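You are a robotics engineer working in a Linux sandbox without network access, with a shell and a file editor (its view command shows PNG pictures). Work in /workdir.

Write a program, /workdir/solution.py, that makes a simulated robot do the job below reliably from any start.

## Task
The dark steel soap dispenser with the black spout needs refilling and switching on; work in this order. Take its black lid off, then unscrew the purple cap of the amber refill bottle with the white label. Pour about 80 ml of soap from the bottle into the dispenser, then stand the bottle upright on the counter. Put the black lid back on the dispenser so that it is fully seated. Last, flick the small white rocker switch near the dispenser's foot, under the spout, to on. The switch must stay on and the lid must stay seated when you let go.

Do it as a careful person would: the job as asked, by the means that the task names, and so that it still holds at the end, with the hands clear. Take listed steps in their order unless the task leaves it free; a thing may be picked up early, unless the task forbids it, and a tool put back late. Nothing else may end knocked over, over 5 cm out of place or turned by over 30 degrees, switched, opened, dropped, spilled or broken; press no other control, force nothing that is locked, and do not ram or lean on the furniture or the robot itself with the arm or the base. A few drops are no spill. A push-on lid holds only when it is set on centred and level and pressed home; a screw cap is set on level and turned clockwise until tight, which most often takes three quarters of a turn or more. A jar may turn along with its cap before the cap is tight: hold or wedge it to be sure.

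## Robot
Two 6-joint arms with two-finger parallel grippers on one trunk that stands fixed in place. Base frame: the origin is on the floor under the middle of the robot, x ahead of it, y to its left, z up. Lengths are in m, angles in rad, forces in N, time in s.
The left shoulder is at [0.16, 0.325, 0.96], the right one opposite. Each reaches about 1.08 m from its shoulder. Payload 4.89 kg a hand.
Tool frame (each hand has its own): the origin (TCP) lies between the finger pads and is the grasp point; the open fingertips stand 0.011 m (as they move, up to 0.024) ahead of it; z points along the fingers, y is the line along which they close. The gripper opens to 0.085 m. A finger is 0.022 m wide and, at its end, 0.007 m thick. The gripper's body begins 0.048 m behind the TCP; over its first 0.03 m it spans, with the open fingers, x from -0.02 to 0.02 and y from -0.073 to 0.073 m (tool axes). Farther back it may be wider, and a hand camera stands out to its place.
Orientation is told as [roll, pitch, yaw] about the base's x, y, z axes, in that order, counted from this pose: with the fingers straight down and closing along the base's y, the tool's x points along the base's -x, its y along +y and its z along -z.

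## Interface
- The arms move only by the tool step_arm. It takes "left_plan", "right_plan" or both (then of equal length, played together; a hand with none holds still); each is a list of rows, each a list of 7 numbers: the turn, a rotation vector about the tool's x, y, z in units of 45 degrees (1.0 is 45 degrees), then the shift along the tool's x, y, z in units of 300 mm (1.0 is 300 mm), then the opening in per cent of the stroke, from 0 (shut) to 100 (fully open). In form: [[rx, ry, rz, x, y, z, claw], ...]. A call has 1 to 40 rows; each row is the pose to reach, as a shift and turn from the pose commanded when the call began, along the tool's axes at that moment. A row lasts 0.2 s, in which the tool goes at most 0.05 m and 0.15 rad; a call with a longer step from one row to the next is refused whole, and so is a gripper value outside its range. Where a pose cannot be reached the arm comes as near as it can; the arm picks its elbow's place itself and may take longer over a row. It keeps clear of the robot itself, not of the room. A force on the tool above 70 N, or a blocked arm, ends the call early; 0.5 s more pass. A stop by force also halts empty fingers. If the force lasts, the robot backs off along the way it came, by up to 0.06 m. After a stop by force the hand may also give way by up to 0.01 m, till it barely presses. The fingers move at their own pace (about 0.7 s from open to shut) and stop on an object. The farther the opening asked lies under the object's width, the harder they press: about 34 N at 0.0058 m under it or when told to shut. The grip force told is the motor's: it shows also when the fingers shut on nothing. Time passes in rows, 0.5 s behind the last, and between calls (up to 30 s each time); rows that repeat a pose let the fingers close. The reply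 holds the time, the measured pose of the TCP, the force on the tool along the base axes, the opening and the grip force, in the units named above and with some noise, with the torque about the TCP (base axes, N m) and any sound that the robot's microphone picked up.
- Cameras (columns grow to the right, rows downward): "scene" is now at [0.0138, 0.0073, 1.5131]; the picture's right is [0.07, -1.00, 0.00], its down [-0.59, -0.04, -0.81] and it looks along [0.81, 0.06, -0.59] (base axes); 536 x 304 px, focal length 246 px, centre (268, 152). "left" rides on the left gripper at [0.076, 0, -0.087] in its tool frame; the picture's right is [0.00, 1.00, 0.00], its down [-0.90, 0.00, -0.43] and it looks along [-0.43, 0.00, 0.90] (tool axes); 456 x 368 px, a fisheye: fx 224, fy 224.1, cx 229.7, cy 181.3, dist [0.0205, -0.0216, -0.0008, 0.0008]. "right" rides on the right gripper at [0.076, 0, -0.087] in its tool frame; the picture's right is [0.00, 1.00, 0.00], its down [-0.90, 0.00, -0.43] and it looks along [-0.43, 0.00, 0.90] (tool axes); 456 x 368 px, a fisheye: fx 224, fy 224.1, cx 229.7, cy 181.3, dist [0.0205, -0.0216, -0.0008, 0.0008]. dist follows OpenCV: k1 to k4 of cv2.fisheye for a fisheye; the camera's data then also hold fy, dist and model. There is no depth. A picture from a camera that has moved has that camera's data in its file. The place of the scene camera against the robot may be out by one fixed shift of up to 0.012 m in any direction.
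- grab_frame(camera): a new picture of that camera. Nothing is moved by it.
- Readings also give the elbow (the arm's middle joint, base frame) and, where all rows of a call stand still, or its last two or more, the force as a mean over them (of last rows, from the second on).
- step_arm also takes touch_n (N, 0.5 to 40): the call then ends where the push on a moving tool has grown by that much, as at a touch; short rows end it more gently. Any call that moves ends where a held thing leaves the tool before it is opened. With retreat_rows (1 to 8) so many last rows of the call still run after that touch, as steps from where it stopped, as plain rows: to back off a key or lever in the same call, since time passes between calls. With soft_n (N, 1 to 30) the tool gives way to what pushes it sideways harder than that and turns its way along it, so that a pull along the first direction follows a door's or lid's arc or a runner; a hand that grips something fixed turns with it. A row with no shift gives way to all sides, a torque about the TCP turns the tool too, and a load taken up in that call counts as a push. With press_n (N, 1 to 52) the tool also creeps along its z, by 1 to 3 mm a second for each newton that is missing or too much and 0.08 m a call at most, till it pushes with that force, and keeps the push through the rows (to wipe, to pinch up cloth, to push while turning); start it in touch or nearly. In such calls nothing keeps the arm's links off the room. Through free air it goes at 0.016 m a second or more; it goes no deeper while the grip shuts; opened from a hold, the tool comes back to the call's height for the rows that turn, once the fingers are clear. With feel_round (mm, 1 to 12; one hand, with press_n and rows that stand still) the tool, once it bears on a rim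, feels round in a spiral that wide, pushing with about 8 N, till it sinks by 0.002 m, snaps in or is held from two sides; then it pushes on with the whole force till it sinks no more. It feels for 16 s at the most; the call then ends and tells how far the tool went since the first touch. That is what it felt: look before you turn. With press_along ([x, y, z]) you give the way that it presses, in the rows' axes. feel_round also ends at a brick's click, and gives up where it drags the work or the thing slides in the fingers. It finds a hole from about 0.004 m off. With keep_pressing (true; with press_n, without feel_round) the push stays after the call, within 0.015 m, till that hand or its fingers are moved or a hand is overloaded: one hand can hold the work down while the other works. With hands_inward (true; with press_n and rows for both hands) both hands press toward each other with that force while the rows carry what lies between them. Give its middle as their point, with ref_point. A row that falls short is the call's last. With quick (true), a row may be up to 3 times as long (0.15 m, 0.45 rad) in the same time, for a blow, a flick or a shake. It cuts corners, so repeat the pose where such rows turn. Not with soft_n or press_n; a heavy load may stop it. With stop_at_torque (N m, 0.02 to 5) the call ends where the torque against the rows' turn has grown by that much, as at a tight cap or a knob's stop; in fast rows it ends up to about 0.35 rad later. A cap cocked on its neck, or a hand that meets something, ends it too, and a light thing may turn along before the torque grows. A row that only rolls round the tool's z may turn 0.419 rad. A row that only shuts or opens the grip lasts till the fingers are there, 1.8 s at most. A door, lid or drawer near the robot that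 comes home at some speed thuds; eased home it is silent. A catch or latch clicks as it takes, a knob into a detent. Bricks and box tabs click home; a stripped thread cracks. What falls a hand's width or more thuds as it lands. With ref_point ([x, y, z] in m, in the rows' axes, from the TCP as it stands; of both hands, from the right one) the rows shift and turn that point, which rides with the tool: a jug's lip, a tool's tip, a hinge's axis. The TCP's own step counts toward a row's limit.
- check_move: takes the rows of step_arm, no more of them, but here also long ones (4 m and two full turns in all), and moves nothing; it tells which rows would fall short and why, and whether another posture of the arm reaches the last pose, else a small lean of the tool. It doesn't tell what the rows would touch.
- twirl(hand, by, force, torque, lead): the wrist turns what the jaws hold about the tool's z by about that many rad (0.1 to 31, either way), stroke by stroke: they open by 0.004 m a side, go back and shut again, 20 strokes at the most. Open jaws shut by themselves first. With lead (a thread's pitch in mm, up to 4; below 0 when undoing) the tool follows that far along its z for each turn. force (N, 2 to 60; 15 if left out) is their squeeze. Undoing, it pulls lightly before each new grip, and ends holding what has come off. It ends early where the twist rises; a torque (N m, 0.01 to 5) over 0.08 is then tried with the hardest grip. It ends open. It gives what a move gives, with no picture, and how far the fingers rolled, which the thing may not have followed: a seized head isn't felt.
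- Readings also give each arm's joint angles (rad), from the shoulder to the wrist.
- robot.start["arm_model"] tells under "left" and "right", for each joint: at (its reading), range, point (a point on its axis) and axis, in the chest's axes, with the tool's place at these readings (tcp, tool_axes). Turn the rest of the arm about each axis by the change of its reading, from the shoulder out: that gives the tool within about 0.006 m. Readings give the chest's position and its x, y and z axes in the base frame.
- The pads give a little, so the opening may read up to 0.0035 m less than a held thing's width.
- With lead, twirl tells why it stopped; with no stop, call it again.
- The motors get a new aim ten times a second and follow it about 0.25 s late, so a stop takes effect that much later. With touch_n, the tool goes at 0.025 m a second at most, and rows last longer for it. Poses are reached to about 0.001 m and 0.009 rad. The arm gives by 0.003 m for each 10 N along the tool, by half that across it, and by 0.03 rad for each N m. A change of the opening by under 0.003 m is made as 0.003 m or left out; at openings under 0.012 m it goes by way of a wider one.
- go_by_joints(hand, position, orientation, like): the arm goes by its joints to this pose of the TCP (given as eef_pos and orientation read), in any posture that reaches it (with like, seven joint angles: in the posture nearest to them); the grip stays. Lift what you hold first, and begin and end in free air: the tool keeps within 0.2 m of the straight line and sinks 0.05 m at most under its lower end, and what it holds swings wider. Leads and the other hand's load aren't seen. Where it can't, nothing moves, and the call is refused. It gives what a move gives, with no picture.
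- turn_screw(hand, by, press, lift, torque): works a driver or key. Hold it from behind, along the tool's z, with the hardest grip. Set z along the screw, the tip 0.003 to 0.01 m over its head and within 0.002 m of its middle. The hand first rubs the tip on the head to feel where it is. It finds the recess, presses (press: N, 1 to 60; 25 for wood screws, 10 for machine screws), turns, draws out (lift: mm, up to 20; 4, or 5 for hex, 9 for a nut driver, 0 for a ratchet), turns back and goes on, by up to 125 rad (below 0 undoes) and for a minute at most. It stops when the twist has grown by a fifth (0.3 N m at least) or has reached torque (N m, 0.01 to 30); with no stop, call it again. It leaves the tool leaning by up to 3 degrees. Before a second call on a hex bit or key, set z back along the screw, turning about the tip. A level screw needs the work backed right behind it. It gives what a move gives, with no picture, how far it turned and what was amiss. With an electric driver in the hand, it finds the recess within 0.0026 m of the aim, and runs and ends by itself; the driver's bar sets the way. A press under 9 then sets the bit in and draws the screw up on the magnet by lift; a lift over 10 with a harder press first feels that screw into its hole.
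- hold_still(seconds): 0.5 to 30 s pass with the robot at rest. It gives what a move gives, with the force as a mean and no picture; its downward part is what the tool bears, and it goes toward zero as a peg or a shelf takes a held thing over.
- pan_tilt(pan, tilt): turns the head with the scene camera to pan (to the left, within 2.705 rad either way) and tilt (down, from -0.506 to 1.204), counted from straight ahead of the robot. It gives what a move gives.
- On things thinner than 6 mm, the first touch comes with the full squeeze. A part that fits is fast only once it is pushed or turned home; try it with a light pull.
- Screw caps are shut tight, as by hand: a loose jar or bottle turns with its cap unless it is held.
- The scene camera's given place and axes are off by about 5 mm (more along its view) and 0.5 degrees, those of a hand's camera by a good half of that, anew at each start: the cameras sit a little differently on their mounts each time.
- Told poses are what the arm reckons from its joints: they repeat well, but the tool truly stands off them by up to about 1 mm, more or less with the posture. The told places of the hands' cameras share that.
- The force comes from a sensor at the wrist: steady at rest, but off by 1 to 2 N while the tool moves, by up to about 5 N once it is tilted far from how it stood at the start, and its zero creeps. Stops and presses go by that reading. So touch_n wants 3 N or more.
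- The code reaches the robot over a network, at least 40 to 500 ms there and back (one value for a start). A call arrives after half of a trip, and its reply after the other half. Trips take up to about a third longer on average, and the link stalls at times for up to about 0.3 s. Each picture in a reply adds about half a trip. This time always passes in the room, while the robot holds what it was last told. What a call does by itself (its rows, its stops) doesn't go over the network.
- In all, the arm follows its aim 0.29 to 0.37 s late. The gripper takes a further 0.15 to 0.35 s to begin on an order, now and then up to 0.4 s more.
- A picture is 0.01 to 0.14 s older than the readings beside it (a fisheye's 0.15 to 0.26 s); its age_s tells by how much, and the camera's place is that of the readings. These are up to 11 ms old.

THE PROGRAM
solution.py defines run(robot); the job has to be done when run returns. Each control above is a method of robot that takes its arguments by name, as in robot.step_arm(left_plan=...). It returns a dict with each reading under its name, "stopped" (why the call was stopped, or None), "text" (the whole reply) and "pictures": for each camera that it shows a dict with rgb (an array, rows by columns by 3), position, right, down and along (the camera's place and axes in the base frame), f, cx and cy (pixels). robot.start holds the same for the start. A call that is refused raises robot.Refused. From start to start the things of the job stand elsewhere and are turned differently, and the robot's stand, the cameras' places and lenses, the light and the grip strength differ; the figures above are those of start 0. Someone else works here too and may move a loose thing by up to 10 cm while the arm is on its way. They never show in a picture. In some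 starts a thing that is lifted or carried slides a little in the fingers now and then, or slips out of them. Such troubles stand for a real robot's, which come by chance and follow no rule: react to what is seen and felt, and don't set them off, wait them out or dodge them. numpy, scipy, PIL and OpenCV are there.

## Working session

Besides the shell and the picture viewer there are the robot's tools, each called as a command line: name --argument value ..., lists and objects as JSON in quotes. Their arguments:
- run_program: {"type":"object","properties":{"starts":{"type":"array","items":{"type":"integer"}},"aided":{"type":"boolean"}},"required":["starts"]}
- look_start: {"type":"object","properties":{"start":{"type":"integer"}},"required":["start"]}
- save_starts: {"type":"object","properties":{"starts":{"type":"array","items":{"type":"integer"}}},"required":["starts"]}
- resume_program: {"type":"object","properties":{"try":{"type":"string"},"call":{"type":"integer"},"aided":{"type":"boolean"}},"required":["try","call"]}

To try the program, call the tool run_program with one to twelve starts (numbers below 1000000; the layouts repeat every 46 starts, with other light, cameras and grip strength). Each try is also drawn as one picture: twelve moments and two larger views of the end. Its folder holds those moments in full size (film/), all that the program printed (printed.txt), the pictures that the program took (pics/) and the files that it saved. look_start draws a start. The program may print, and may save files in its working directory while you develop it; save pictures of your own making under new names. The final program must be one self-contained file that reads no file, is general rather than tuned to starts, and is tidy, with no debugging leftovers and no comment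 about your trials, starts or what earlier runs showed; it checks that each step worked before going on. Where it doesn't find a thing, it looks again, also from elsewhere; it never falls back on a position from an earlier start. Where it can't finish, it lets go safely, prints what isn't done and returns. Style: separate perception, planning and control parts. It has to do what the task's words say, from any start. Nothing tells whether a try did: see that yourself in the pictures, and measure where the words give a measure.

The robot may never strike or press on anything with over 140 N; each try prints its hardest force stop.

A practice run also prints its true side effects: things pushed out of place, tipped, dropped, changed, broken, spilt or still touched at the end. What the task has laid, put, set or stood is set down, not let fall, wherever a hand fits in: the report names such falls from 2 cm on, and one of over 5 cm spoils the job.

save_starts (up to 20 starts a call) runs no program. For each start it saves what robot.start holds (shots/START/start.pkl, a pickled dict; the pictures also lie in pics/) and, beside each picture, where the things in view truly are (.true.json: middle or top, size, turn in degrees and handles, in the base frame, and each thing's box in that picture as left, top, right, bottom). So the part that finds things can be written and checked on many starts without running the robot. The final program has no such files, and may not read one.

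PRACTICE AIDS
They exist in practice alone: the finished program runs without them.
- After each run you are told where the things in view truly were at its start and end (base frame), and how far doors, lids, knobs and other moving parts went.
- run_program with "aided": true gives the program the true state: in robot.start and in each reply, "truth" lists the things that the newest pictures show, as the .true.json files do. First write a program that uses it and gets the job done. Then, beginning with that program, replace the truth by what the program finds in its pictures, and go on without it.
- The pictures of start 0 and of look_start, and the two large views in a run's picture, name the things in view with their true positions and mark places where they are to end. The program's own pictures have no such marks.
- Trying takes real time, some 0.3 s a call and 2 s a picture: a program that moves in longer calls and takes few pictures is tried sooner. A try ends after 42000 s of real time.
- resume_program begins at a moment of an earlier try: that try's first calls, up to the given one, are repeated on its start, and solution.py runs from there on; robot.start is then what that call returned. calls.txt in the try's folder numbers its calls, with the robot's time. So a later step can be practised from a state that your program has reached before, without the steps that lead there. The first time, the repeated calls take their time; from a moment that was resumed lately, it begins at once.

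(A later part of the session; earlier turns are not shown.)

```bash
cd /workdir/dev; cat parts/d_views.py parts/e_finding.py; cat sw2.py
```

```text
# ======================================================================================
# Perception: pictures and outline fitting
# ======================================================================================

VIVID = 2.5  # how much more a change of hue counts as an edge than one of brightness


def sample(image, pixels, mode=cv2.INTER_LINEAR):
    """Image values at pixel positions of any shape; zero outside the picture."""
    grid = np.asarray(pixels, np.float32).reshape(-1, 2)
    count = len(grid)
    grid = np.pad(grid, ((0, 256 - count % 256), (0, 0))).reshape(-1, 256, 2)
    values = cv2.remap(image, grid, None, mode).reshape(-1, *image.shape[2:])[:count]
    return values.reshape(np.shape(pixels)[:-1] + image.shape[2:])


class View:
    """One picture with its camera. A hand's view also knows the tool's pose and opening,
    and `mount`, the camera's offset from its told place in the tool's axes."""

    def __init__(self, picture, tool=None, width=None, mount=np.zeros(3)):
        self.rgb = np.asarray(picture["rgb"])
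        self.tool, self.width = tool, width
        self.axes = np.column_stack([picture["right"], picture["down"], picture["along"]])
        self.eye = np.array(picture["position"], float) + (tool.axes @ mount if tool else 0)
        self.focal = np.array([picture["f"], picture.get("fy", picture["f"])])
        self.centre = np.array([picture["cx"], picture["cy"]]) - 0.5
        self.bending = picture["dist"] if picture.get("model") == "fisheye" else None
        self.colour = cv2.GaussianBlur(self.rgb.astype(np.float32), (0, 0), 0.7)
        grey = self.colour.mean(axis=2, keepdims=True)
        self.vivid = grey + VIVID * (self.colour - grey)
        self.light = cv2.GaussianBlur(self.colour.mean(axis=2), (0, 0), 4) + 30
        self.usable = self.find_usable()

    def bend(self, angle):
        square = angle * angle
        k1, k2, k3, k4 = self.bending
        return angle * (1 + square * (k1 + square * (k2 + square * (k3 + square * k4))))

    def project(self, points):
        local = (np.asarray(points, float) - self.eye) @ self.axes
        if self.bending is None:
            return local[..., :2] / np.maximum(local[..., 2:], 1e-3) * self.focal + self.centre
        radial = np.hypot(local[..., :1], local[..., 1:2]) + 1e-12
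        angle = np.minimum(np.arctan2(radial, local[..., 2:]), 1.5)
        return local[..., :2] / radial * self.bend(angle) * self.focal + self.centre

    def find_usable(self):
        """Mask of the pixels inside the lens circle that the camera's own hand does not cover."""
        usable = np.zeros(self.rgb.shape[:2], np.uint8)
        usable[3:-3, 3:-3] = 1
        if self.tool is not None:
            rows, columns = np.indices(usable.shape)
            usable[np.hypot(columns - self.centre[0], rows - self.centre[1]) > 0.51 * usable.shape[1]] = 0
            for solid in hand_solids(self.width):
                self.blank(usable, solid, self.tool)
        return usable

    def blank(self, mask, solid, pose):
        points, _ = solid.outline(pose.local(self.eye), 0.002)
        cv2.fillPoly(mask, [np.round(self.project(pose.point(points))).astype(np.int32)], 0)

    def blank_shape(self, mask, shape, pose):
        for part in shape.parts:
            if isinstance(part, Solid):
                self.blank(mask, part, pose)

    def blank_balls(self, balls):
        for *centre, radius in balls:
            offset = np.array(centre) - self.eye
            if offset @ self.axes[:, 2] > radius:
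                rim = Pose(np.array(centre), axes_along(offset, self.axes[:, 0])).point(ring([radius], 0.0, count=16))
                cv2.fillPoly(self.usable, [np.round(self.project(rim)).astype(np.int32)], 0)

    def sees(self, pixels):
        return sample(self.usable, pixels, cv2.INTER_NEAREST) > 0

    @cached_property
    def edge_maps(self):
        """For eight directions, how much more edge runs across it near each pixel than round about."""
        smooth = cv2.GaussianBlur(self.vivid, (0, 0), 0.7)
        slope_x, slope_y = (cv2.Sobel(smooth, cv2.CV_32F, *order) / 8 for order in ((1, 0), (0, 1)))
        slopes = [np.linalg.norm(slope_x * np.cos(angle) + slope_y * np.sin(angle), axis=2) / self.light
                  for angle in np.arange(8) * np.pi / 8]
        maps = []
        for index, slope in enumerate(slopes):
            clean = np.maximum(slope - 0.7 * slopes[index - 4], 0).astype(np.float32)
            edge = clean / (clean + 0.03)
            maps.append((cv2.GaussianBlur(edge, (0, 0), 1.0) - 0.7 * cv2.GaussianBlur(edge, (0, 0), 6)) * self.usable)
        return np.array(maps)

    def tint(self, plus, minus):
        """How far one colour channel exceeds another, against the brightness."""
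        return (self.colour[..., plus] - self.colour[..., minus]) / (self.colour.sum(axis=2) + 40) * self.usable

    def across(self, points, normals):
        """Where outline points lie in the picture, their normals there, and pixels per metre across."""
        pixels = self.project(points)
        along = unit(self.project(points + 1e-4 * np.cross(normals, unit(points - self.eye))) - pixels)
        outward = np.stack([-along[:, 1], along[:, 0]], axis=-1)
        scale = ((self.project(points + 1e-4 * normals) - pixels) * outward).sum(axis=1) / 1e-4
        return pixels, outward * np.sign(scale)[:, None], np.abs(scale)

    def contrast(self, pixels, outward, shades, offsets):
        """Edge strength at some offsets along each outward normal; the wrong shade counts less."""
        along = np.stack([-outward[:, 1], outward[:, 0]], axis=-1)[:, None]
        spots = pixels[:, None] + outward[:, None] * offsets[None, :, None]
        half = outward[:, None] / 2
        step = sum(sample(self.vivid, spots + along * k + half) - sample(self.vivid, spots + along * k - half)
                   for k in (-1.5, 0, 1.5)) / 3
        strength = np.linalg.norm(step, axis=-1) / (sample(self.light, pixels)[:, None] + 1)
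        return strength * np.where(step.sum(axis=-1) * shades[:, None] < 0, 0.25, 1)

    def nearest_edges(self, pixels, outward, shades, reach):
        """Offset to the best edge within `reach` pixels of each point, and how clear it is (0 to 1)."""
        offsets = np.arange(-reach - 0.25, reach + 0.26, 0.25)
        strength = self.contrast(pixels, outward, shades, offsets)
        before, middle, after = strength[:, :-2], strength[:, 1:-1], strength[:, 2:]
        clarity = np.where((middle >= before) & (middle > after), middle ** 2 / (middle ** 2 + 0.07 ** 2), 0)
        best = (clarity * np.sqrt(np.sqrt(middle)) * np.exp(-0.5 * (offsets[1:-1] / reach) ** 2)).argmax(axis=1)
        pick = np.arange(len(pixels)), best
        curve = np.minimum(before[pick] + after[pick] - 2 * middle[pick], -1e-6)
        return offsets[best + 1] + 0.125 * np.clip((before[pick] - after[pick]) / curve, -1, 1), clarity[pick]


@dataclass
class Match:
    pose: Pose
    score: float  # share of the visible outline that lies on clear edges
    shown: float  # share of the outline that the pictures show


def fit_outline(shape, views, guess, spread, reaches=(6, 4, 3, 2, 2), frame=np.eye(3), masked=True):
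    """Moves a shape from `guess` onto the edges in the views. `spread` tells how far it may be off
    in shift and turn along the axes of `frame`."""
    pose, total = guess, np.zeros(6)
    stiffness = np.diag(1 / np.square(spread))
    for reach in reaches:
        rows, offsets, clarity, count = [], [], [], 0
        for view in views:
            points, normals, shades = shape.edges(pose, view.eye, 0.012 * np.linalg.norm(view.eye - pose.at))
            pixels, outward, scale = view.across(points, normals)
            keep = view.sees(pixels) | (not masked)
            count += len(keep)
            offset, clear = view.nearest_edges(pixels[keep], outward[keep], shades[keep], reach)
            levers = np.hstack([normals @ frame, np.cross(points - pose.at, normals) @ frame])
            rows.append((scale[:, None] * levers)[keep])
            offsets.append(offset)
            clarity.append(clear)
        rows, offsets, clarity = np.vstack(rows), np.concatenate(offsets), np.concatenate(clarity)
        if len(rows) < 12:
            return Match(guess, 0.0, 0.0)
        step = np.zeros(6)
        for slack in (reach, reach / 2, reach / 3, reach / 4):
            weights = 0.5 * clarity / (1 + ((offsets - rows @ step) / slack) ** 2) ** 2
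            step = np.linalg.solve(rows.T @ (weights[:, None] * rows) + stiffness,
                                   rows.T @ (weights * offsets) - stiffness @ total)
        total += step
        pose = pose.turned(frame @ step[3:]).shifted(frame @ step[:3])
    score = np.mean(clarity * np.exp(-0.5 * ((offsets - rows @ step) / 0.8) ** 2))
    return Match(pose, float(score), len(rows) / count)


# ======================================================================================
# Perception: finding the things
# ======================================================================================

RED, GREEN, BLUE = 0, 1, 2
FIXED = 1e-5  # the spread of what may not move in a fit
WIDE_FIT = (9, 6, 4, 3, 2, 2)  # pixels that a rough guess is searched round, step by step


def grid_round(middle, reach, step):
    """Places on a level square grid; `reach` is one half-width or one for each of x and y."""
    xs, ys = (np.arange(-round(half / step), round(half / step) + 1) * step for half in np.broadcast_to(reach, 2))
    return np.array([(x, y, 0.0) for x in xs for y in ys]) + middle


def measure_mount(view):
    """Offset of a hand camera from its told place, from how it sees its own open fingers."""
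    points, normals, _ = OPEN_FINGERS.edges(view.tool, view.eye, 0.002)
    _, outward, _ = view.across(points, normals)
    shifts = np.array(list(itertools.product(np.arange(-0.008, 0.0081, 0.001), repeat=3)))
    pixels = view.project(points + (shifts @ view.tool.axes.T)[:, None])
    step = np.linalg.norm(sample(view.colour, pixels + outward) - sample(view.colour, pixels - outward), axis=-1)
    step /= sample(view.light, pixels) + 1
    best = shifts[np.argmax((step / (step + 0.3)).mean(axis=1) - 500 * (shifts ** 2).sum(axis=1))]
    spread = [0.002] * 3 + [FIXED] * 3
    match = fit_outline(OPEN_FINGERS, [view], view.tool @ Pose(best), spread, (3, 2, 1.5), masked=False)
    return -view.tool.local(match.pose.at)


def outline_scores(shape, views, pose, shifts):
    """How well the shape's outline meets edges when it stands at `pose` plus each small shift."""
    total = np.zeros(len(shifts))
    for view in views:
        points, normals, _ = shape.edges(pose, view.eye, 0.008)
        _, outward, _ = view.across(points, normals)
        direction = np.round(np.arctan2(outward[:, 1], outward[:, 0]) * 8 / np.pi).astype(int) % 8
        limit = np.array(view.usable.shape[::-1]) - 1
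        pixels = np.clip(np.round(view.project(points + shifts[:, None])).astype(int), 0, limit)
        total += view.edge_maps[direction, pixels[..., 1], pixels[..., 0]].sum(axis=1) / max(len(points), 1)
    return total / len(views)


def peaks(places, scores, count, apart):
    """The best places, no two of them closer than `apart`."""
    scores, chosen = scores.copy(), []
    while len(chosen) < count and np.isfinite(scores.max()):
        chosen.append(places[np.argmax(scores)])
        scores[np.linalg.norm(places - chosen[-1], axis=1) < apart] = -np.inf
    return chosen


def scan_outline(shape, views, middle, reach, step, yaw=0.0):
    """Outline scores over a region, tile by tile."""
    shifts = grid_round(np.zeros(3), 5 * step, step)
    tiles = grid_round(middle, reach, 11 * step)
    scores = [outline_scores(shape, views, Pose.standing(tile, yaw), shifts) for tile in tiles]
    return (tiles[:, None] + shifts).reshape(-1, 3), np.concatenate(scores)


def colourfulness(views, places, height):
    """Mean colour saturation seen at a height above each place."""
    maps = [cv2.blur(np.ptp(view.colour, axis=2) / (view.colour.sum(axis=2) + 40), (3, 3)) for view in views]
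    return np.mean([sample(image, view.project(places + UP * height)) for image, view in zip(maps, views)], axis=0)


def off_bare(counter, places):
    """Which places were not bare counter when it was mapped."""
    return counter.room_at(places) <= 0 if counter else np.zeros(len(places), bool)


def standing_spread(shift, height, yaw):
    return [shift, shift, height, FIXED, FIXED, yaw]


def search_dispenser(shape, views, middle, reach, counter=None):
    """Looks for a colourless column on the counter, then for the spout round it."""
    step = min(0.006, 0.015 * min(np.linalg.norm(view.eye - middle) for view in views))
    places, scores = scan_outline(COLUMN, views, middle, reach, step)
    scores -= 0.05 * off_bare(counter, places)
    scores -= np.maximum(sum(colourfulness(views, places, height) for height in (0.04, 0.1, 0.14)) / 3 - 0.12, 0)
    shifts = grid_round(np.zeros(3), 0.009, 0.003)
    guesses = []
    for place in peaks(places, scores, 5, 0.025):
        poses = [Pose.standing(place, yaw) for yaw in deg(np.arange(0, 360, 8))]
        table = np.array([outline_scores(shape, views, pose, shifts) for pose in poses])
        which, shift = np.unravel_index(table.argmax(), table.shape)
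        guesses.append(poses[which].shifted(shifts[shift]))
    matches = [fit_outline(shape, views, guess, standing_spread(0.01, 0.002, 0.2), (4, 3, 2, 2)) for guess in guesses]
    return max(matches, key=lambda match: match.score)


def bluishness(views, places):
    """How much bluer a lid-sized patch at each place is than the counter all round it."""
    total = np.zeros(len(places))
    for view in views:
        blue = cv2.blur(view.tint(BLUE, GREEN), (3, 3))
        inside, outside = (sample(blue, view.project(places[:, None] + ring([radius], z, count=8)))
                           for radius, z in ((0.019, LID_HEIGHT), (0.05, 0.0)))
        shown = view.sees(view.project(places + UP * LID_HEIGHT))
        total += shown * np.clip(np.percentile(inside, 20, axis=1) - np.percentile(outside, 70, axis=1), -0.02, 0.03)
    return total / len(views)


def search_lid(shape, views, middle, reach, counter):
    """Looks for a bluish patch on the counter, then for the lid's oval outline there."""
    places = grid_round(middle, reach, 0.006)
    scores = bluishness(views, places) - 0.02 * off_bare(counter, places)
    guesses = [Pose.standing(place, yaw) for place in peaks(places, scores, 4, 0.03) for yaw in deg([0, 60, 120])]
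    matches = [fit_outline(shape, views, guess, standing_spread(0.008, 0.001, 0.5), WIDE_FIT) for guess in guesses]
    bluish = bluishness(views, np.array([match.pose.at for match in matches])) > 0
    return matches[np.argmax(bluish * [match.score * np.sqrt(match.shown) for match in matches])]


def bottle_scores(views, places, capped):
    """How much each place looks like an amber column with a purple top."""
    total = np.zeros(len(places))
    for view in views:
        warmth = np.minimum(view.tint(RED, BLUE), 1.6 * view.tint(GREEN, BLUE))
        amber = cv2.blur(np.clip((warmth - 0.12) / 0.15, 0, 1), (3, 3))
        aside = unit(np.cross(places - view.eye, UP))

        def seen(image, offset, height):
            return sample(image, view.project(places + aside * offset + UP * height))

        inside = [(0, 0.012), (0, 0.168), (-0.022, 0.14), (0.022, 0.14), (-0.024, 0.07), (0.024, 0.07), (0, 0.125)]
        total += np.mean([seen(amber, *spot) for spot in inside], axis=0)
        total -= np.mean([seen(amber, offset, 0.14) for offset in (-0.045, 0.045)], axis=0) / 2
        if capped:
            total += seen(purple_map(view), 0, 0.193) / 2
    return total / len(views)


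def purple_map(view):
    purple = np.minimum(view.tint(BLUE, GREEN), 2 * view.tint(RED, GREEN))
    return cv2.blur(np.clip((purple - 0.03) / 0.08, 0, 1), (3, 3))


def is_capped(view, bottle):
    return sample(purple_map(view), view.project(bottle.point(ring([0.008], CAP_TOP - 0.004, count=8)))).mean() > 0.5


def search_cap(shape, views, middle, reach, counter):
    """Looks for a purple spot on the bare counter."""
    places = grid_round(middle, reach, 0.005)
    scores = np.mean([sample(purple_map(view), view.project(places + UP * 0.008)) for view in views], axis=0)
    scores -= off_bare(counter, places)
    if scores.max() < 0.3:
        return Match(Pose(middle), 0.0, 0.0)
    near_best = np.linalg.norm(places - places[scores.argmax()], axis=1) < 0.03
    guess = Pose(places[near_best & (scores > 0.8 * scores.max())].mean(axis=0))
    return fit_outline(shape, views, guess, standing_spread(0.006, 0.001, FIXED), (6, 4, 3, 2, 2))


def search_bottle(shape, views, middle, reach, counter=None, height_reach=0.0):
    """Looks for the bottle by its colours, also for the level it stands on if `height_reach` allows."""
    for spread, step, rise in ((reach, 0.012, height_reach), (0.018, 0.003, min(height_reach, 0.012))):
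        places = np.vstack([grid_round(middle + UP * z, spread, step) for z in np.arange(-rise, rise + 1e-6, step)])
        scores = bottle_scores(views, places, shape is CAPPED_BOTTLE) - 0.1 * off_bare(counter, places)
        middle = places[scores > scores.max() - 0.01].mean(axis=0) if step < 0.01 else places[scores.argmax()]
    if scores.max() < 0.35:
        return Match(Pose(middle), 0.0, 0.0)
    spread = standing_spread(0.01, 0.01 if height_reach else 0.001, FIXED)
    return fit_outline(shape, views, Pose(middle), spread, WIDE_FIT)


def is_upturned(views, lid):
    """Whether the lid shows the sharp edge of its underside rather than the rounded one of its top."""
    upright, upturned = (fit_outline(shape, views, lid, standing_spread(0.004, 0.001, 0.1), (4, 3, 2, 2))
                         for shape in (LID, UPTURNED_LID))
    return upturned.score > upright.score + 0.05


def fit_held_tall(shape, view, expected, spin):
    """Where a tall thing is between the pads. It may have slid down, and tilted about their line of closing."""
    tool = view.tool
    still = fit_outline(shape, [view], expected, [0.002, 0.001, 0.001, FIXED, FIXED, spin], (6, 4, 3, 2), tool.axes)
    down = tool.axes[:, 1] * tool.axes[2, 1] - UP
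    guesses = [expected.turned(tool.axes[:, 1] * tilt, tool.at).shifted(down * drop)
               for drop in (0.0, 0.005, 0.01, 0.016, 0.023) for tilt in (0.0, -0.08, 0.08)]
    slid = [fit_outline(shape, [view], guess, [0.004, 0.001, 0.003, FIXED, 0.02, spin], (10, 6, 4, 3, 2), tool.axes)
            for guess in guesses]
    return max([still] + slid,
               key=lambda match: match.score + 0.12 * (match is still) - 0.5 * match.pose.gap_to(expected)[1])


def fit_held_flat(shape, view, expected):
    """Where a flat thing is between the pads: where it was grasped, unless it has clearly slid or turned."""
    axis = expected.axes[:, 2]
    still = fit_outline(shape, [view], expected, standing_spread(0.0004, 0.0007, 0.02), (4, 3, 2), expected.axes)
    guesses = [expected.shifted(axis * rise).turned(axis * spin)
               for rise in (-0.008, -0.004, 0.0, 0.004, 0.008) for spin in (-0.2, 0.0, 0.2)]
    slid = [fit_outline(shape, [view], guess, standing_spread(0.0004, 0.002, 0.05), (6, 4, 3, 2), expected.axes)
            for guess in guesses]
    still.pose = expected
    return max([still] + slid,
               key=lambda match: match.score + 0.1 * (match is still) - 0.4 * match.pose.gap_to(expected)[1])


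def fit_held(name, shape, view, expected):
    if name in ("lid", "cap"):
        return fit_held_flat(shape, view, expected)
    return fit_held_tall(shape, view, expected, 0.005 if name == "bottle" else 0.05)
import sys, glob, pickle, itertools
sys.path.insert(0,'/workdir')
import numpy as np, solution as S
from solution import *
data=[]
for o in pickle.load(open('switchviews.pkl','rb')):
    t=o['tags'][-1]
    if t[0]!='track': continue
    data.append((o['run'],False,View(o['pic'],Pose(*o['tool']),o['width'],o['mount']),Pose(t[2],t[3])))
for f in sorted(glob.glob('/workdir/runs/05*/sw.pkl')):
    for o in pickle.load(open(f,'rb')):
        sw=[t for t in o['truth'] or [] if t['name']=='dispenser switch']
        on=sw[0]['now']>0 if sw else o['tag']!='before'
        data.append((f.split('/')[-2]+' '+str(o['tag']),on,View(o['pic'],Pose(*o['tool']),o['width'],o['mount']),Pose(*o['place'])))
def rocker(tilt,px=0.0405,back=-0.001,front=0.004,w=0.007,h=0.011):
    return Shape([Solid(Pose(np.array([px,0,SWITCH_Z]),turn([0,tilt,0])).point(list(itertools.product((back,front),(-w,w),(-h,h)))),0.0,shade=-1)])
def scores(v,P,**k):
    out=[]
    for tilt in (deg(9),deg(-9)):
        sh=rocker(tilt,**k)
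        out.append(fit_outline(sh,[v],P,[0.003,0.003,0.002,FIXED,FIXED,FIXED],(6,4,3,2,1.5)).score)
    return out
if __name__=='__main__':
    print(len(data),sum(d[1] for d in data))
    sub=data[::3]
    for k in [dict(),dict(h=0.010),dict(h=0.009),dict(h=.010,w=.006),dict(h=.010,w=.008),dict(h=.010,front=.003),dict(h=.010,front=.005),dict(h=.010,back=-.002)]:
        r=np.array([scores(v,P,**k) for _,on,v,P in sub]); on=np.array([d[1] for d in sub]); right=np.where(on,r[:,1],r[:,0]); wrong=np.where(on,r[:,0],r[:,1])
        print(k,'right',right.mean().round(3),right.min().round(2),'margin',(right-wrong).mean().round(3),np.sort(right-wrong)[:3].round(2))
```

```bash
cd /workdir/dev; cat parts/i_plans.py
```

```text
# ======================================================================================
# Planning: grasps, places and the paths of the single steps
# ======================================================================================

AMPLE = 0.015  # clearance beyond which one pose is as good as another
PINCH = 0.004  # how much of the margin may be given up where there is no other way
STANDOFF, CAP_STANDOFF, LIFT = {LEFT: 0.065, RIGHT: 0.10}, 0.045, 0.008
LID_SEAT = Pose(UP * RIM_HEIGHT)
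GRIP_WIDTH = {"dispenser": 0.072, "bottle": 0.063, "lid": 0.0684, "cap": 0.033}
STEADYING_GRIP = (0.068, deg(8))  # height of the TCP over the counter, and dip of the tool
BOTTLE_GRIP = (0.10, deg(5))
BODY_GRIP_HEIGHT, CAP_GRIP_HEIGHT = 0.134, 0.2075
BOTTLE_IN_HAND = Load("bottle", side_pose(UP * BOTTLE_GRIP[0], 0.0, BOTTLE_GRIP[1]).inverse())
OVERTURNING_LEANS = deg([-42, 72])  # of the tool, in taking an upturned lid up and in setting it down
POKE_HEIGHT, POKE_STANDOFF, POKE_CORNER = 0.042, 0.07, np.array([0.010, 0.006, 0.022])


def either_way(*degrees):
    return deg([0, *(sign * angle for angle in degrees for sign in (1, -1))])


def way_in(grasp, standoff):
    return [grasp.backed(distance) for distance in np.linspace(0, standoff, 5)]


def roomiest(candidates, room):
    """The first candidate with ample room; else one with about the most; None if none has enough."""
    best, needed = None, MARGIN
    for candidate in candidates:
        found = room(candidate)
        if found >= AMPLE:
            return candidate
        if found >= needed:
            best, needed = candidate, found + 0.002
    return best


def at_a_pinch(plan, world, *arguments):
    """A plan with the usual clearance, or else with less: nothing stands exactly where it was meant to."""
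    tight = replace(world, allowance=PINCH)
    worlds = [world, tight] + ([replace(tight, barred=())] if world.barred else [])
    return next(filter(None, (plan(world, *arguments) for world in worlds)), None)


def grasp_room(world, hand, name, grasp, standoff=None):
    if any(np.less(grasp.gap_to(pose), (0.012, 0.1)).all() for pose in world.barred):
        return -1.0
    return world.clearance(hand, way_in(grasp, standoff or STANDOFF[hand]), WIDE_OPEN, touching=[name])


def holding_room(world, hand, load, place):
    """Room for holding a load just over a place."""
    grasp = (place @ load.seat.inverse()).raised(LIFT)
    return world.having(**{load.name: None}).clearance(hand, [grasp], GRIP_WIDTH[load.name], load, [load.name])


def setting_room(world, hand, load, place):
    """Room for setting a load down at a place and drawing the open hand back."""
    held = holding_room(world, hand, load, place)
    if held < MARGIN:
        return held
    return min(held, grasp_room(world.having(**{load.name: place}), hand, load.name, place @ load.seat.inverse()))


def can_carry(world, hand, load, start, place):
    goal = (place @ load.seat.inverse()).raised(LIFT)
    return bool(world.having(**{load.name: None}).route(hand, start, goal, GRIP_WIDTH[load.name], load, [load.name]))


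SWINGS = either_way(10, 20, 30, 40, 50, 60, 70, 80)
SWINGS_DOWN = np.sort(SWINGS)[-4::-1]


def side_grasps(world, foot, height, dip, swings=SWINGS):
    bearing = world.arms[RIGHT].bearing(foot)
    return [side_pose(foot + UP * height, bearing + swing, dip) for swing in swings]


def lid_grips(lid, leans=either_way(10, 20, 30, 42), across=False):
    """Grips on the ends of the oval lid, or across it, with the lower corners of the fingertips a little above
    its underside. The more the tool leans, the nearer those come to the lid's middle."""
    grips, width = [], 2 * LID_RADII[0] if across else GRIP_WIDTH["lid"]
    for lean, side in itertools.product(leans, (np.pi, 0.0)):
        way, azimuth = -1 if lean < 0 else 1, lid.yaw + side + across * np.pi / 2
        corner = lid.at + UP * 0.003 + way * heading(azimuth) * (0.015 * abs(lean) - FINGER_HALF_WIDTH)
        from_corner = np.array([way * FINGER_HALF_WIDTH, 0.0, -finger_reach(width)])
        grips.append(overhead_pose(corner, azimuth, lean) @ Pose(from_corner))
    return grips


def body_grips(dispenser):
    """Grips from above on the dispenser's body, with the spout between the fingers."""
    return [overhead_pose(dispenser.point((BODY_X, 0, BODY_GRIP_HEIGHT)), dispenser.yaw + side + swing, lean)
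            for lean in either_way(15, 28, 42) for swing in either_way(25) for side in (np.pi, 0.0)]


def plan_lid_pull(world):
    grips = lid_grips(world.things["dispenser"] @ LID_SEAT)
    return roomiest(grips, lambda grip: grasp_room(world, LEFT, "dispenser", grip))


def plan_steadying(world):
    """A side grasp on the dispenser that leaves the other hand room at the lid."""
    def room(grasp):
        own = grasp_room(world.without_arms(), RIGHT, "dispenser", grasp)
        return own if own >= MARGIN and plan_lid_pull(world.with_arm(RIGHT, [grasp], GRIP_WIDTH["dispenser"])) else -1.0

    return roomiest(side_grasps(world, world.things["dispenser"].point((BODY_X, 0, 0)), *STEADYING_GRIP), room)


def plan_lid_pick(world):
    """A grip on the lid where it lies that also serves to put it on."""
    lid, seated = world.things["lid"], world.things["dispenser"] @ LID_SEAT
    return roomiest(lid_grips(lid), lambda grip: min(
        grasp_room(world, LEFT, "lid", grip), grasp_room(world, LEFT, "dispenser", seated @ lid.inverse() @ grip)))


def plan_lid_fetch(world):
    """Any grip on the lid where it lies."""
    grips = lid_grips(world.things["lid"]) + lid_grips(world.things["lid"], across=True)
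    return roomiest(grips, lambda grip: grasp_room(world, LEFT, "lid", grip))


def plan_overturning_grip(world):
    grips = lid_grips(world.things["lid"], OVERTURNING_LEANS[:1])
    return roomiest(grips, lambda grip: grasp_room(world, LEFT, "lid", grip))


def plan_overturning(world, load, tool):
    """A place where the held lid stands on its edge, leaning so far that it tips onto its other face when let go."""
    spots = itertools.islice(world.spots_for("lid", tool.at, step=0.03, overhang=-0.02), 120)
    for spot, swing in itertools.product(spots, either_way(15, 30, 45, 60)):
        azimuth = world.arms[LEFT].bearing(spot) + swing
        lid = overhead_pose(spot, azimuth, OVERTURNING_LEANS[1]) @ load.seat
        edge = min(lid.point(ring(LID_RADII, LID_HEIGHT)), key=lambda point: point[2])
        place = lid.shifted(spot + LID_RADII[0] * heading(azimuth) - edge)
        if (setting_room(world, LEFT, load, place) >= MARGIN
                and plan_lid_fetch(world.having(lid=Pose.standing(spot, azimuth)))
                and can_carry(world, LEFT, load, tool, place)):
            return place
    return None


def plan_bottle_grasp(world, swings=SWINGS):
    grasps = side_grasps(world, world.things["bottle"].at, *BOTTLE_GRIP, swings)
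    return roomiest(grasps, lambda grasp: grasp_room(world, RIGHT, "bottle", grasp))


def plan_twist(world):
    """A grip on the cap from which the wrist can roll all the way round."""
    bottle = world.things["bottle"]
    bearing = world.arms[LEFT].bearing(bottle.at)
    grips = [Pose(bottle.point(UP * CAP_GRIP_HEIGHT), axes_along(-bottle.axes[:, 2], -heading(bearing + roll)))
             for roll in either_way(50, 100, 140)]
    fits = grasp_room(world, LEFT, "bottle", grips[0], CAP_STANDOFF) >= MARGIN
    return grips[0] if fits and world.clearance(LEFT, grips, 0.05, touching=["bottle"]) >= MARGIN else None


def bottle_places(world, load, spot, swings=SWINGS):
    """The held bottle upright on a spot, for each direction that the hand may come from."""
    grasps = side_grasps(world, spot, 0, 0, swings)
    return [Pose.standing(spot, azimuth_of(grasp.axes[:, 2]) - azimuth_of(load.seat.axes[2])) for grasp in grasps]


def plan_bottle_place(world, load, spots, suits=lambda world: True):
    """The first of some spots on which the held bottle can be stood, and which suits what follows."""
    for spot in spots:
        if suits(world.without_arms().having(bottle=Pose(spot))):
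            place = roomiest(bottle_places(world, load, spot), lambda place: setting_room(world, RIGHT, load, place))
            if place and suits(world.having(bottle=place).with_arm(
                    RIGHT, [place @ load.seat.inverse()], GRIP_WIDTH["bottle"])):
                return place
    return None


def plan_twist_place(world, load=BOTTLE_IN_HAND):
    """A place where the other hand reaches the cap. The bottle stays in the hand, so that may be at the very edge."""
    dispenser = world.things["dispenser"].at
    spots = (spot for overhang in (-0.012, 0.008)
             for spot in world.spots_for("bottle", dispenser - [0, 0.2, 0], (), 0.015, overhang)
             if spot[1] < dispenser[1])
    return plan_bottle_place(world, load, spots, plan_twist)


def plan_bottle_turn(world, load):
    """A place nearer to the dispenser, where both cameras get at the bottle, and a good turn, clockwise if possible."""
    here = world.things["bottle"]
    spots = itertools.islice(world.spots_for("bottle", (here.at + world.things["dispenser"].at) / 2, step=0.04), 80)
    places = (place for spot in spots for place in bottle_places(world, load, spot, -SWINGS_DOWN)
              if abs(wrap(place.yaw - here.yaw)) > deg(45))
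    return next((place for place in places if setting_room(world, RIGHT, load, place) >= AMPLE), None)


def plan_rest(world, hand, load, tool, wish, clear_of, suits):
    """A place on the counter near `wish` for what a hand holds at `tool`, which suits what follows."""
    def room(place):
        found = setting_room(world, hand, load, place)
        above = Pose(np.r_[(place @ load.seat.inverse()).at[:2], tool.at[2]], tool.axes)
        found = min(found, world.clearance(hand, [above], GRIP_WIDTH[load.name], load) + MARGIN)
        if found < MARGIN or not suits(world.without_arms().having(**{load.name: place})):
            return -1.0
        return found if can_carry(world, hand, load, tool, place) else -1.0

    spots = itertools.islice(world.spots_for(load.name, wish, clear_of, 0.025), 400)
    yaw = (tool @ load.seat).yaw
    return roomiest((Pose.standing(spot, yaw + swing) for spot in spots for swing in either_way(45, 90)), room)


def plan_body_grip(world, goal):
    """A grip with which the dispenser can be taken up where it stands and set down at a goal."""
    def room(grip):
        found = grasp_room(world, LEFT, "dispenser", grip)
        return found if found < MARGIN else min(found, moving_room(world, grip, goal, setting_room))

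    return roomiest(body_grips(world.things["dispenser"]), room)


def moving_room(world, grip, goal, room_at_goal):
    """Room at the goal for the dispenser in a grip; none if the wrist would meet its stop on the way."""
    load, arm = Load("dispenser", grip.inverse() @ world.things["dispenser"]), world.arms[LEFT]
    room = room_at_goal(world, LEFT, load, goal)
    if room < MARGIN or abs(arm.joints(grip)[6] - arm.joints(goal @ load.seat.inverse())[6]) >= np.pi:
        return -1.0
    return room


def plan_dispenser_place(world, needs):
    """The nearest place to which the dispenser can be moved so that all the planners in `needs` find a way."""
    here = world.things["dispenser"]
    for spot in itertools.islice(world.spots_for("dispenser", here.at, step=0.03), 150):
        for swing in either_way(45, 90):
            place = Pose.standing(spot, here.yaw + swing)
            farther = place.shifted(0.015 * heading(world.arms[RIGHT].bearing(spot)))
            worlds = [world.having(dispenser=pose, bottle=None) for pose in (farther, place)]
            if plan_body_grip(world, place) and all(need(moved) for moved in worlds for need in needs):
                return place
    return None


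def plan_way_home(world, home):
    """The dispenser's own place, or else the nearest one to which it can be moved."""
    spots = itertools.chain([home.at], itertools.islice(world.spots_for("dispenser", home.at, step=0.015), 100))
    places = (Pose.standing(spot, home.yaw + swing) for spot in spots for swing in either_way(15))
    return next((place for place in places if plan_body_grip(world, place)), None)


STEEPEST, POUR_MARGIN = deg(RETAINED[0][1]), 0.008


def tilt_leaving(millilitres):
    return deg(np.interp(millilitres, *zip(*RETAINED)))


@dataclass(frozen=True)
class Pour:
    """A way to pour: the hand points along `azimuth` and rolls the mouth to its left (`side` 1) or right (-1)."""
    azimuth: float
    side: int
    rise: float

    def pose(self, dispenser, seat, tilt):
        toward = heading(self.azimuth + self.side * np.pi / 2)
        axes = turn(np.cross(UP, toward) * tilt) @ turn(UP * (self.azimuth - azimuth_of(seat.axes[2])))
        height = RIM_HEIGHT + 0.046 + self.rise + 0.05 * max(np.cos(tilt), 0)
        short = np.interp(tilt, deg([0, 40, 60, 70]), [0.14, 0.08, 0.02, 0.003])
        mouth = dispenser.point((BODY_X, 0, height)) - toward * short
        return Pose(mouth - axes[:, 2] * MOUTH_HEIGHT, axes) @ seat.inverse()

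    def sweep(self, dispenser, seat):
        return [self.pose(dispenser, seat, tilt) for tilt in deg([100, 0, 126, 80, 60, 40, 20])]


def possible_pours(world, load):
    world, dispenser = world.having(bottle=None).without_arms(), world.things["dispenser"]
    bearing = world.arms[RIGHT].bearing(dispenser.at)
    pours = [Pour(bearing + swing, side, rise)
             for rise in (0.0, 0.016) for side in (1, -1) for swing in either_way(15, 30, 45, 60)]
    return (pour for pour in pours if world.clearance(
        RIGHT, pour.sweep(dispenser, load.seat), GRIP_WIDTH["bottle"], load, enough=POUR_MARGIN) >= POUR_MARGIN)


def plan_pour(world):
    return next(possible_pours(world, BOTTLE_IN_HAND), None)


def plan_watched_pour(world, load, tool, passed_over=0):
    """A pour for the bottle held at `tool`, and poses from which the other hand can watch the dispenser meanwhile.
    The first few pours may be `passed_over` until the others have been considered."""
    dispenser, pours = world.things["dispenser"], list(possible_pours(world, load))
    for pour in pours[passed_over:] + pours[:passed_over]:
        busy = world.with_arm(RIGHT, pour.sweep(dispenser, load.seat) + [tool], GRIP_WIDTH["bottle"], load)
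        looks = [look for distance, slant in ((0.32, 48), (0.4, 60), (0.48, 45))
                 for look in plan_looks(busy, LEFT, dispenser.at + UP * 0.1, distance, deg(slant))]
        if looks:
            return pour, looks
    return None


@dataclass(frozen=True)
class Poke:
    """A push on the rocker's upper half with one corner of the shut fingers. The hand comes from the side, at
    `angle` to the push, so that it is never under the spout, whose sensor would let soap out."""
    angle: float

    def pose(self, dispenser, depth=0.0, height=POKE_HEIGHT):
        inward = -dispenser.axes[:, 0]
        axes = turn(np.cross(UP, inward) * deg(14)) @ side_pose(UP, azimuth_of(inward) + self.angle, deg(8)).axes
        corner = POKE_CORNER * [1, np.sign(self.angle), 1]
        return Pose(dispenser.point((SWITCH_X - depth, 0, height)) - axes @ corner, axes)

    def ready(self, dispenser):
        return self.pose(dispenser, -0.013)

    def sweep(self, dispenser):
        return way_in(self.ready(dispenser), POKE_STANDOFF) + [self.pose(dispenser)]


def plan_poke(world):
    dispenser = world.things["dispenser"]
    return roomiest([Poke(deg(angle)) for angle in (65, -65, 58, -58, 72, -72)],
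                    lambda poke: world.clearance(RIGHT, poke.sweep(dispenser), 0.0, touching=["dispenser"]))


def plan_switching(world, grips=None):
    """The grip that holds the dispenser, the place and turn at which the switch can be reached, and the poke."""
    world, here = world.without_arms(), world.things["dispenser"]
    grips = grips or [grip for grip in body_grips(here) if grasp_room(world, LEFT, "dispenser", grip) >= MARGIN]
    spots = itertools.chain([here.at], itertools.islice(world.spots_for("dispenser", here.at, step=0.04), 60))
    for spot, swing in itertools.product(spots, either_way(*range(15, 166, 15))):
        place = Pose.standing(spot, here.yaw + swing)
        moved = world.having(dispenser=place)
        if plan_poke(moved):
            for grip in grips:
                if moving_room(world, grip, place, holding_room) >= MARGIN:
                    poke = plan_poke(moved.with_arm(LEFT, [place @ here.inverse() @ grip], GRIP_WIDTH["dispenser"]))
                    if poke:
                        return grip, place, poke
    return None


def plan_looks(world, hand, target, distance, slant):
    """Poses from which a hand's camera has a free sight of a point; those from the arm's own side first."""
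    bearing, looks = world.arms[hand].bearing(target), []
    for swing in either_way(50, 80, 25):
        pose = (viewing_pose if hand == LEFT else side_viewing_pose)(target, bearing + swing, slant, distance)
        sight = np.linspace(pose.point(CAMERA_AT), target, 12)[:-3]
        blocks = [distance_to(name, place, sight).min() for name, place in world.things.items()]
        blocks += [(cdist(sight, balls[:, :3]) - balls[:, 3]).min()
                   for owner, balls in world.bulk.items() if owner != hand]
        if min(blocks, default=1.0) > 0.004 and world.clearance(hand, [pose], WIDE_OPEN, enough=AMPLE) >= AMPLE:
            looks.append(pose)
    return looks
```

```bash
cd /workdir/dev; cat parts/j_control.py parts/k_scene.py
```

```text
# ======================================================================================
# Control: robot calls
# ======================================================================================

class Setback(Exception):
    """Something did not go as planned; the step has to start over."""


def require(result, trouble):
    if not result:
        raise Setback(trouble)
    return result


class Driver:
    """Turns poses into rows, and replies into poses, forces, sounds and views."""

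    def __init__(self, robot):
        self.robot, self.reading, self.sounds = robot, robot.start, set()
        self.opening = {hand: self.width(hand) for hand in OTHER}
        self.mounts = {hand: [] for hand in OTHER}  # every reading of each camera's offset

    def call(self, control, **arguments):
        try:
            self.reading = getattr(self.robot, control)(**arguments)
        except self.robot.Refused as refusal:
            raise Setback(f"{control} was refused: {refusal}") from refusal
        heard = [line for line in self.reading["text"].splitlines() if line.startswith("heard")]
        self.sounds.update(re.findall(r"\w+", " ".join(heard)))
        return self.reading

    def pose(self, hand):
        axes = Rotation.from_euler("xyz", self.reading[f"{hand}_orientation"]).as_matrix() @ FINGERS_DOWN
        return Pose(np.array(self.reading[f"{hand}_eef_pos"], float), axes)

    def width(self, hand):
        return self.reading[f"{hand}_gripper_width"]

    def force(self, hand):
        return np.array(self.reading[f"{hand}_wrist_force"], float)

    def wait(self, seconds):
        self.call("hold_still", seconds=seconds)

    def play(self, hand, poses, **options):
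        """Runs one call through some poses and tells whether it got to their end."""
        start, claw = self.pose(hand), float(np.clip(100 * self.opening[hand] / WIDE_OPEN, 0, 100))
        rows = [np.r_[turn_vector(start.axes.T @ pose.axes) / deg(45), start.local(pose.at) / 0.3, claw].tolist()
                for pose in poses]
        return not self.call("step_arm", **{f"{hand}_plan": rows}, **options)["stopped"]

    def follow(self, hand, path, **options):
        """Goes along a path through free space."""
        for first in range(0, len(path), 38):
            poses = self.pose(hand).line_to(path[first]) + path[first + 1:first + 38]
            finished = self.play(hand, (poses + poses[-1:])[-40:], **options)
            require(finished, f"the {hand} hand was stopped: {self.reading['stopped']}")
            distance, angle = self.pose(hand).gap_to(poses[-1])
            require(distance < 0.012 and angle < 0.08, f"the {hand} hand fell short of its goal")

    def move(self, hand, goal, stride=0.025, **options):
        self.follow(hand, self.pose(hand).line_to(goal, stride), **options)

    def push(self, hand, shift, stride=0.002, **options):
        """A short straight move that may meet something; tells whether it was stopped."""
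        poses = self.pose(hand).line_to(self.pose(hand).shifted(shift), stride)
        return not self.play(hand, poses + poses[-1:], **options)

    def grip(self, hand, opening):
        """Sets the opening and gives the width that the fingers come to."""
        self.opening[hand] = opening
        self.play(hand, [self.pose(hand)] * 3)
        return self.width(hand)

    def go_by_joints(self, hand, pose, joints):
        angles = Rotation.from_matrix(pose.axes @ FINGERS_DOWN).as_euler("xyz")
        self.call("go_by_joints", hand=hand, position=pose.at.tolist(), orientation=angles.tolist(),
                  like=joints.tolist())

    def view(self, camera):
        picture = self.robot.grab_frame(camera=camera)["pictures"][camera]
        if camera not in OTHER:
            return View(picture)
        tool, width, mounts = self.pose(camera), self.width(camera), self.mounts[camera]
        if width > WIDE_OPEN - 0.001 or not mounts:
            mounts.append(measure_mount(View(picture, tool, width)))
        return View(picture, tool, width, np.median(mounts, axis=0))


# ======================================================================================
# Control: keeping track of the things
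# ======================================================================================

WORKSPACE, WORKSPACE_REACH = np.array([0.8, 0.0, 0.88]), (0.33, 0.65)
PARKED = {LEFT: viewing_pose((0.52, 0.34, 1.32), deg(-10), deg(48), 0.0),
          RIGHT: side_pose((0.58, -0.44, 1.18), deg(22), deg(18))}
LOOKOUTS = [  # high over the counter, one round after another
    {LEFT: viewing_pose((0.56, -0.05, 1.34), 0.0, deg(45), 0.0),
     RIGHT: side_pose((0.60, -0.22, 1.22), deg(15), deg(24))},
    {LEFT: viewing_pose((0.62, 0.15, 1.33), deg(-15), deg(32), 0.0),
     RIGHT: side_pose((0.66, -0.10, 1.24), deg(10), deg(32))},
    {LEFT: viewing_pose((0.62, 0.50, 1.33), deg(-30), deg(40), 0.0),
     RIGHT: side_pose((0.68, -0.55, 1.22), deg(35), deg(24))},
]
FOUND, CERTAIN = 0.36, 0.5  # outline scores
SEARCHES = {"dispenser": search_dispenser, "bottle": search_bottle, "lid": search_lid, "cap": search_cap}


class Scene:
    """Where the things are: those that stand free, and those in the hands."""

    def __init__(self, driver, arms):
        self.driver, self.arms = driver, arms
        self.shapes = {"dispenser": CLOSED_DISPENSER, "bottle": CAPPED_BOTTLE, "lid": LID, "cap": CAP}
        self.places, self.loads, self.counter = {}, {LEFT: None, RIGHT: None}, None
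        self.seen_in = {}  # the latest views of each thing since it last moved
        self.barred, self.sensor_live = [], False

    def carried(self, hand):
        """The hand's load, unless that stands on the counter."""
        load = self.loads[hand]
        return load if load and load.name not in self.places else None

    @property
    def world(self):
        world = World(self.arms, self.counter, dict(self.places), barred=tuple(self.barred))
        for hand in OTHER:
            world = world.with_arm(hand, [self.driver.pose(hand)], self.driver.width(hand), self.carried(hand))
        return world.having(beam=self.places.get("dispenser")) if self.sensor_live else world

    def view(self, camera, target):
        """A new view without the hand's own load and the parts of other arms that are nearer than a target."""
        view = self.driver.view(camera)
        for hand, balls in self.world.bulk.items():
            if hand != camera:
                nearer = np.linalg.norm(balls[:, :3] - view.eye, axis=1) < np.linalg.norm(target - view.eye)
                view.blank_balls(balls[nearer])
            elif self.carried(hand):
                view.blank_shape(view.usable, self.shapes[self.loads[hand].name], view.tool @ self.loads[hand].seat)
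        return view

    def put(self, name, place):
        self.places[name], self.seen_in[name] = self.counter.under(place), []

    def reshape(self, name, shape):
        self.shapes[name], self.seen_in[name] = shape, []

    def search(self, name, views, middle, reach):
        return SEARCHES[name](self.shapes[name], views, np.r_[middle[:2], self.counter.level], reach, self.counter)

    def survey(self, views):
        """Finds the bottle, the counter that it stands on, and the dispenser; tells whether both were there."""
        bottle = search_bottle(self.shapes["bottle"], views, WORKSPACE, WORKSPACE_REACH, height_reach=0.12)
        if bottle.score < FOUND:
            return False
        middle = np.r_[WORKSPACE[:2], bottle.pose.at[2]]
        dispenser = search_dispenser(self.shapes["dispenser"], views, middle, WORKSPACE_REACH)
        if dispenser.score < FOUND:
            return False
        found = {"bottle": bottle.pose, "dispenser": dispenser.pose}
        level = np.mean([pose.at[2] for pose in found.values()])
        self.counter = Counter(views, level, [(self.shapes[name], pose) for name, pose in found.items()])
        for name, pose in found.items():
            self.put(name, pose)
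        return True

    def fit_standing(self, name, views, guess, reaches=WIDE_FIT, height=0.001, turning=True):
        spread = standing_spread(0.006, height, 0.1 if turning and name in ("dispenser", "lid") else FIXED)
        return fit_outline(self.shapes[name], views, self.counter.under(guess), spread, reaches)

    def look_about(self, name, hand, view, match):
        """Weighs a doubtful match against the best ones round about, with the help of the other cameras."""
        before = self.places[name]
        others = [self.view(camera, before.at) for camera in ("scene", OTHER[hand])]
        guesses = [self.search(name, views, before.at, 0.13).pose for views in ([view] + others, [view])]
        rivals = [self.fit_standing(name, [view], guess) for guess in guesses]

        def support(candidate):
            seconds = [self.fit_standing(name, [other], candidate.pose, reaches=(4, 3, 2)) for other in others]
            backing = np.mean([second.score if second.shown > 0.4 else FOUND for second in seconds])
            return candidate.score + backing + 0.06 * (candidate is match)

        return max([match] + [rival for rival in rivals if rival.shown > 0.25], key=support)

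    def track(self, name, hand, close=False):
        """Looks at a standing thing with a hand's camera: where it was, and round about if it is not there.
        From `close` by, where little of it shows, only a clear match near its known place counts."""
        before, turning = self.places[name], hand == LEFT or not close
        view = self.view(hand, before.at + UP * 0.1)
        match = self.fit_standing(name, [view], before, turning=turning)
        if close and (match.score < (FOUND + CERTAIN) / 2 or before.gap_to(match.pose)[0] > 0.01):
            return before
        if match.score < CERTAIN and not close:
            match = self.look_about(name, hand, view, match)
        require(match.score >= FOUND, f"the {name} is not where it was")
        distance, angle = before.gap_to(self.counter.under(match.pose))
        self.seen_in[name] = (self.seen_in[name][-2:] if distance < 0.004 and angle < 0.1 else []) + [view]
        refined = self.fit_standing(name, self.seen_in[name], match.pose, (4, 3, 2, 2), 0.003, turning).pose
        if hand == RIGHT and match.score >= CERTAIN:
            self.counter.note_level(refined.at[2])
        self.places[name] = self.counter.under(refined)
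        return self.places[name]

    def holds(self, hand, name):
        narrowest = 2 * LID_RADII[0] if name == "lid" else GRIP_WIDTH[name]
        return narrowest - 0.007 < self.driver.width(hand) < GRIP_WIDTH[name] + 0.007

    def check_load(self, hand):
        """Looks how the load sits between the pads, where it may have slid or tilted."""
        load, tool = self.loads[hand], self.driver.pose(hand)
        require(self.holds(hand, load.name), f"the {load.name} is not in the hand")
        match = fit_held(load.name, self.shapes[load.name], self.driver.view(hand), tool @ load.seat)
        if match.score >= FOUND:
            self.loads[hand] = Load(load.name, tool.inverse() @ match.pose)
        return self.loads[hand]


# ======================================================================================
# Control: handling
# ======================================================================================

class Hands:
    """Travelling, grasping, carrying and setting down, each checked as it goes."""

    def __init__(self, driver, scene):
        self.driver, self.scene = driver, scene

    def try_travel(self, hand, goal, touching=(), allowance=0.0):
        """Goes to a pose if there is a free way to it, and tells whether there was."""
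        load, world = self.scene.carried(hand), replace(self.scene.world, allowance=allowance)
        stride = 0.02 if load else 0.035
        path = world.route(hand, self.driver.pose(hand), goal, self.driver.width(hand), load, touching, stride)
        if path:
            self.driver.follow(hand, path[1:] or [goal])
        return bool(path)

    def travel(self, hand, goal, touching=()):
        arrived = self.try_travel(hand, goal, touching) or self.try_travel(hand, goal, touching, PINCH)
        require(arrived, f"the {hand} hand has no free way")

    def park(self, hand):
        if max(self.driver.pose(hand).gap_to(PARKED[hand])) > 0.02:
            self.travel(hand, PARKED[hand])

    def visit(self, hand, poses):
        """Goes to one pose after another, leaving out those to which there is no way."""
        return (pose for pose in poses if self.try_travel(hand, pose))

    def find(self, name, near):
        """Looks for a thing round a place, first from where the hands wait and then from close by."""
        scene = self.scene
        views = [scene.view(camera, near) for camera in ("scene", RIGHT, LEFT)]
        match = scene.search(name, views, near, 0.3)
        target = (match.pose.at if match.score >= FOUND else np.r_[near[:2], scene.counter.level]) + UP * 0.05
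        for _ in self.visit(LEFT, plan_looks(scene.world, LEFT, target, 0.33, deg(40))[:4]):
            views.append(scene.view(LEFT, target))
            match = scene.fit_standing(name, views[3:], scene.search(name, views[-3:], near, 0.3).pose)
            if match.score >= CERTAIN:
                break
        self.park(LEFT)
        if match.score >= FOUND:
            scene.put(name, match.pose)
        return match.score >= FOUND

    def approach(self, hand, name, plan, standoff=None):
        """Brings the open fingers round a standing thing. It is looked at before each stretch of the way,
        and the grasp is planned anew if it has moved."""
        standoff, steadied = standoff or STANDOFF[hand], getattr(self.scene.loads[OTHER[hand]], "name", None) == name
        for _ in range(4):
            planned_for = self.scene.places[name]
            grasp = require(at_a_pinch(plan, self.scene.world), f"there is no room to reach the {name}")

            def aim():
                """The grasp as it goes with the thing; one from the side need not turn with it."""
                now = self.scene.places[name]
                return now @ planned_for.inverse() @ grasp if hand == LEFT else grasp.shifted(now.at - planned_for.at)

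            lookout = grasp.backed(standoff + 0.06).raised(0.03 if hand == RIGHT else 0.0)
            far = (self.driver.pose(hand).gap_to(grasp)[0] > 2 * standoff
                   and self.scene.world.clearance(hand, [lookout], WIDE_OPEN) >= AMPLE)
            for stage in (None, 1.0, 0.5, 0.0) if far else (1.0, 0.5, 0.0):
                goal = lookout if stage is None else aim().backed(stage * standoff)
                if stage in (None, 1.0):
                    self.travel(hand, goal)
                else:
                    self.feel_in(hand, aim(), stage * standoff, 0.01)
                distance, angle = planned_for.gap_to(self.scene.track(name, hand, close=stage == 0 or steadied))
                if distance > 0.012 or angle > 0.2:
                    self.driver.move(hand, goal if stage is None else goal.backed((1 - stage) * standoff))
                    break
            else:
                self.feel_in(hand, aim(), 0.0, 0.004)
                return
        raise Setback(f"the {name} does not stay where it is")

    def feel_in(self, hand, grasp, short, stride):
        """Goes to some way short of a grasp. If the hand meets something, another grasp is taken next time."""
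        try:
            self.driver.move(hand, grasp.backed(short), stride, touch_n=8)
        except Setback:
            self.scene.barred.append(grasp)
            raise

    def close(self, hand, name, place):
        self.driver.grip(hand, 0.0)
        seat = self.driver.pose(hand).inverse() @ place
        middle = seat.point((BODY_X if name == "dispenser" else 0.0, 0.0, 0.0))
        self.scene.loads[hand] = Load(name, seat.shifted([0.0, -middle[1], 0.0]))
        require(self.scene.holds(hand, name), f"the fingers did not close on the {name}")

    def grasp(self, hand, name, plan):
        if not self.scene.loads[hand]:
            self.approach(hand, name, plan)
            self.close(hand, name, self.scene.places[name])

    def lift(self, hand):
        """Takes the load just off the counter, so that it is carried low."""
        if not self.scene.carried(hand):
            self.driver.move(hand, self.driver.pose(hand).raised(LIFT), 0.004)
            del self.scene.places[self.scene.loads[hand].name]
        return self.scene.check_load(hand)

    def set_down(self, hand, place):
        """Carries the load to a place and lowers it until the counter bears it; the grip stays."""
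        name = self.lift(hand).name
        for _ in range(3):
            self.travel(hand, (place @ self.scene.loads[hand].seat.inverse()).raised(LIFT), [name])
            distance, angle = (self.driver.pose(hand) @ self.scene.check_load(hand).seat).gap_to(place.raised(LIFT))
            if distance < 0.004 and angle < 0.04:
                break
        self.lower(hand, LIFT + 0.012)
        rests = self.driver.pose(hand) @ self.scene.loads[hand].seat
        self.scene.put(name, Pose.standing(rests.at, 0.0 if name in ("bottle", "cap") else rests.yaw))

    def lower(self, hand, farthest):
        name = self.scene.loads[hand].name
        require(self.driver.push(hand, -UP * farthest, 0.0012, touch_n=3.5), f"the {name} did not meet the counter")
        require(self.scene.holds(hand, name), f"the {name} is not in the hand")

    def lay_aside(self, hand, wish, clear_of=(), suits=lambda world: True):
        load = self.lift(hand)
        place = at_a_pinch(plan_rest, self.scene.world, hand, load, self.driver.pose(hand), wish, clear_of, suits)
        self.set_down(hand, require(place, f"there is no place for the {load.name}"))
        self.release(hand)

    def release(self, hand):
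        self.driver.grip(hand, WIDE_OPEN)
        self.scene.loads[hand] = None
        self.draw_back(hand)

    def draw_back(self, hand):
        """Backs the empty hand off, as far as there is room behind it."""
        tool, world = self.driver.pose(hand), self.scene.world

        def room(pose):
            return world.clearance(hand, [pose], self.driver.width(hand), touching=world.things)

        least = min(room(tool), MARGIN) - MARGIN
        way_out = tool.line_to(tool.backed(STANDOFF[hand]), 0.015)
        self.driver.play(hand, [tool, *itertools.takewhile(lambda pose: room(pose) >= least, way_out)])

    def free(self, hand):
        """Gets a hand empty and away from the things, whatever it was doing."""
        load, tool = self.scene.carried(hand), self.driver.pose(hand)
        if load and self.scene.holds(hand, load.name):
            self.lay_aside(hand, (tool @ load.seat).at)
        elif self.scene.loads[hand]:
            self.release(hand)
        elif tool.at[2] < self.scene.counter.level + CAP_TOP + 0.03:
            self.draw_back(hand)

    def bear_down(self, hand, newtons):
        """Presses the load down with about so much force; the arm's give serves as the spring."""
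        for _ in range(4):
            missing = newtons - self.driver.force(hand)[2]
            if abs(missing) < 0.15 * newtons + 1:
                break
            self.driver.push(hand, -UP * np.clip(missing * 0.0003, -0.012, 0.005))
```

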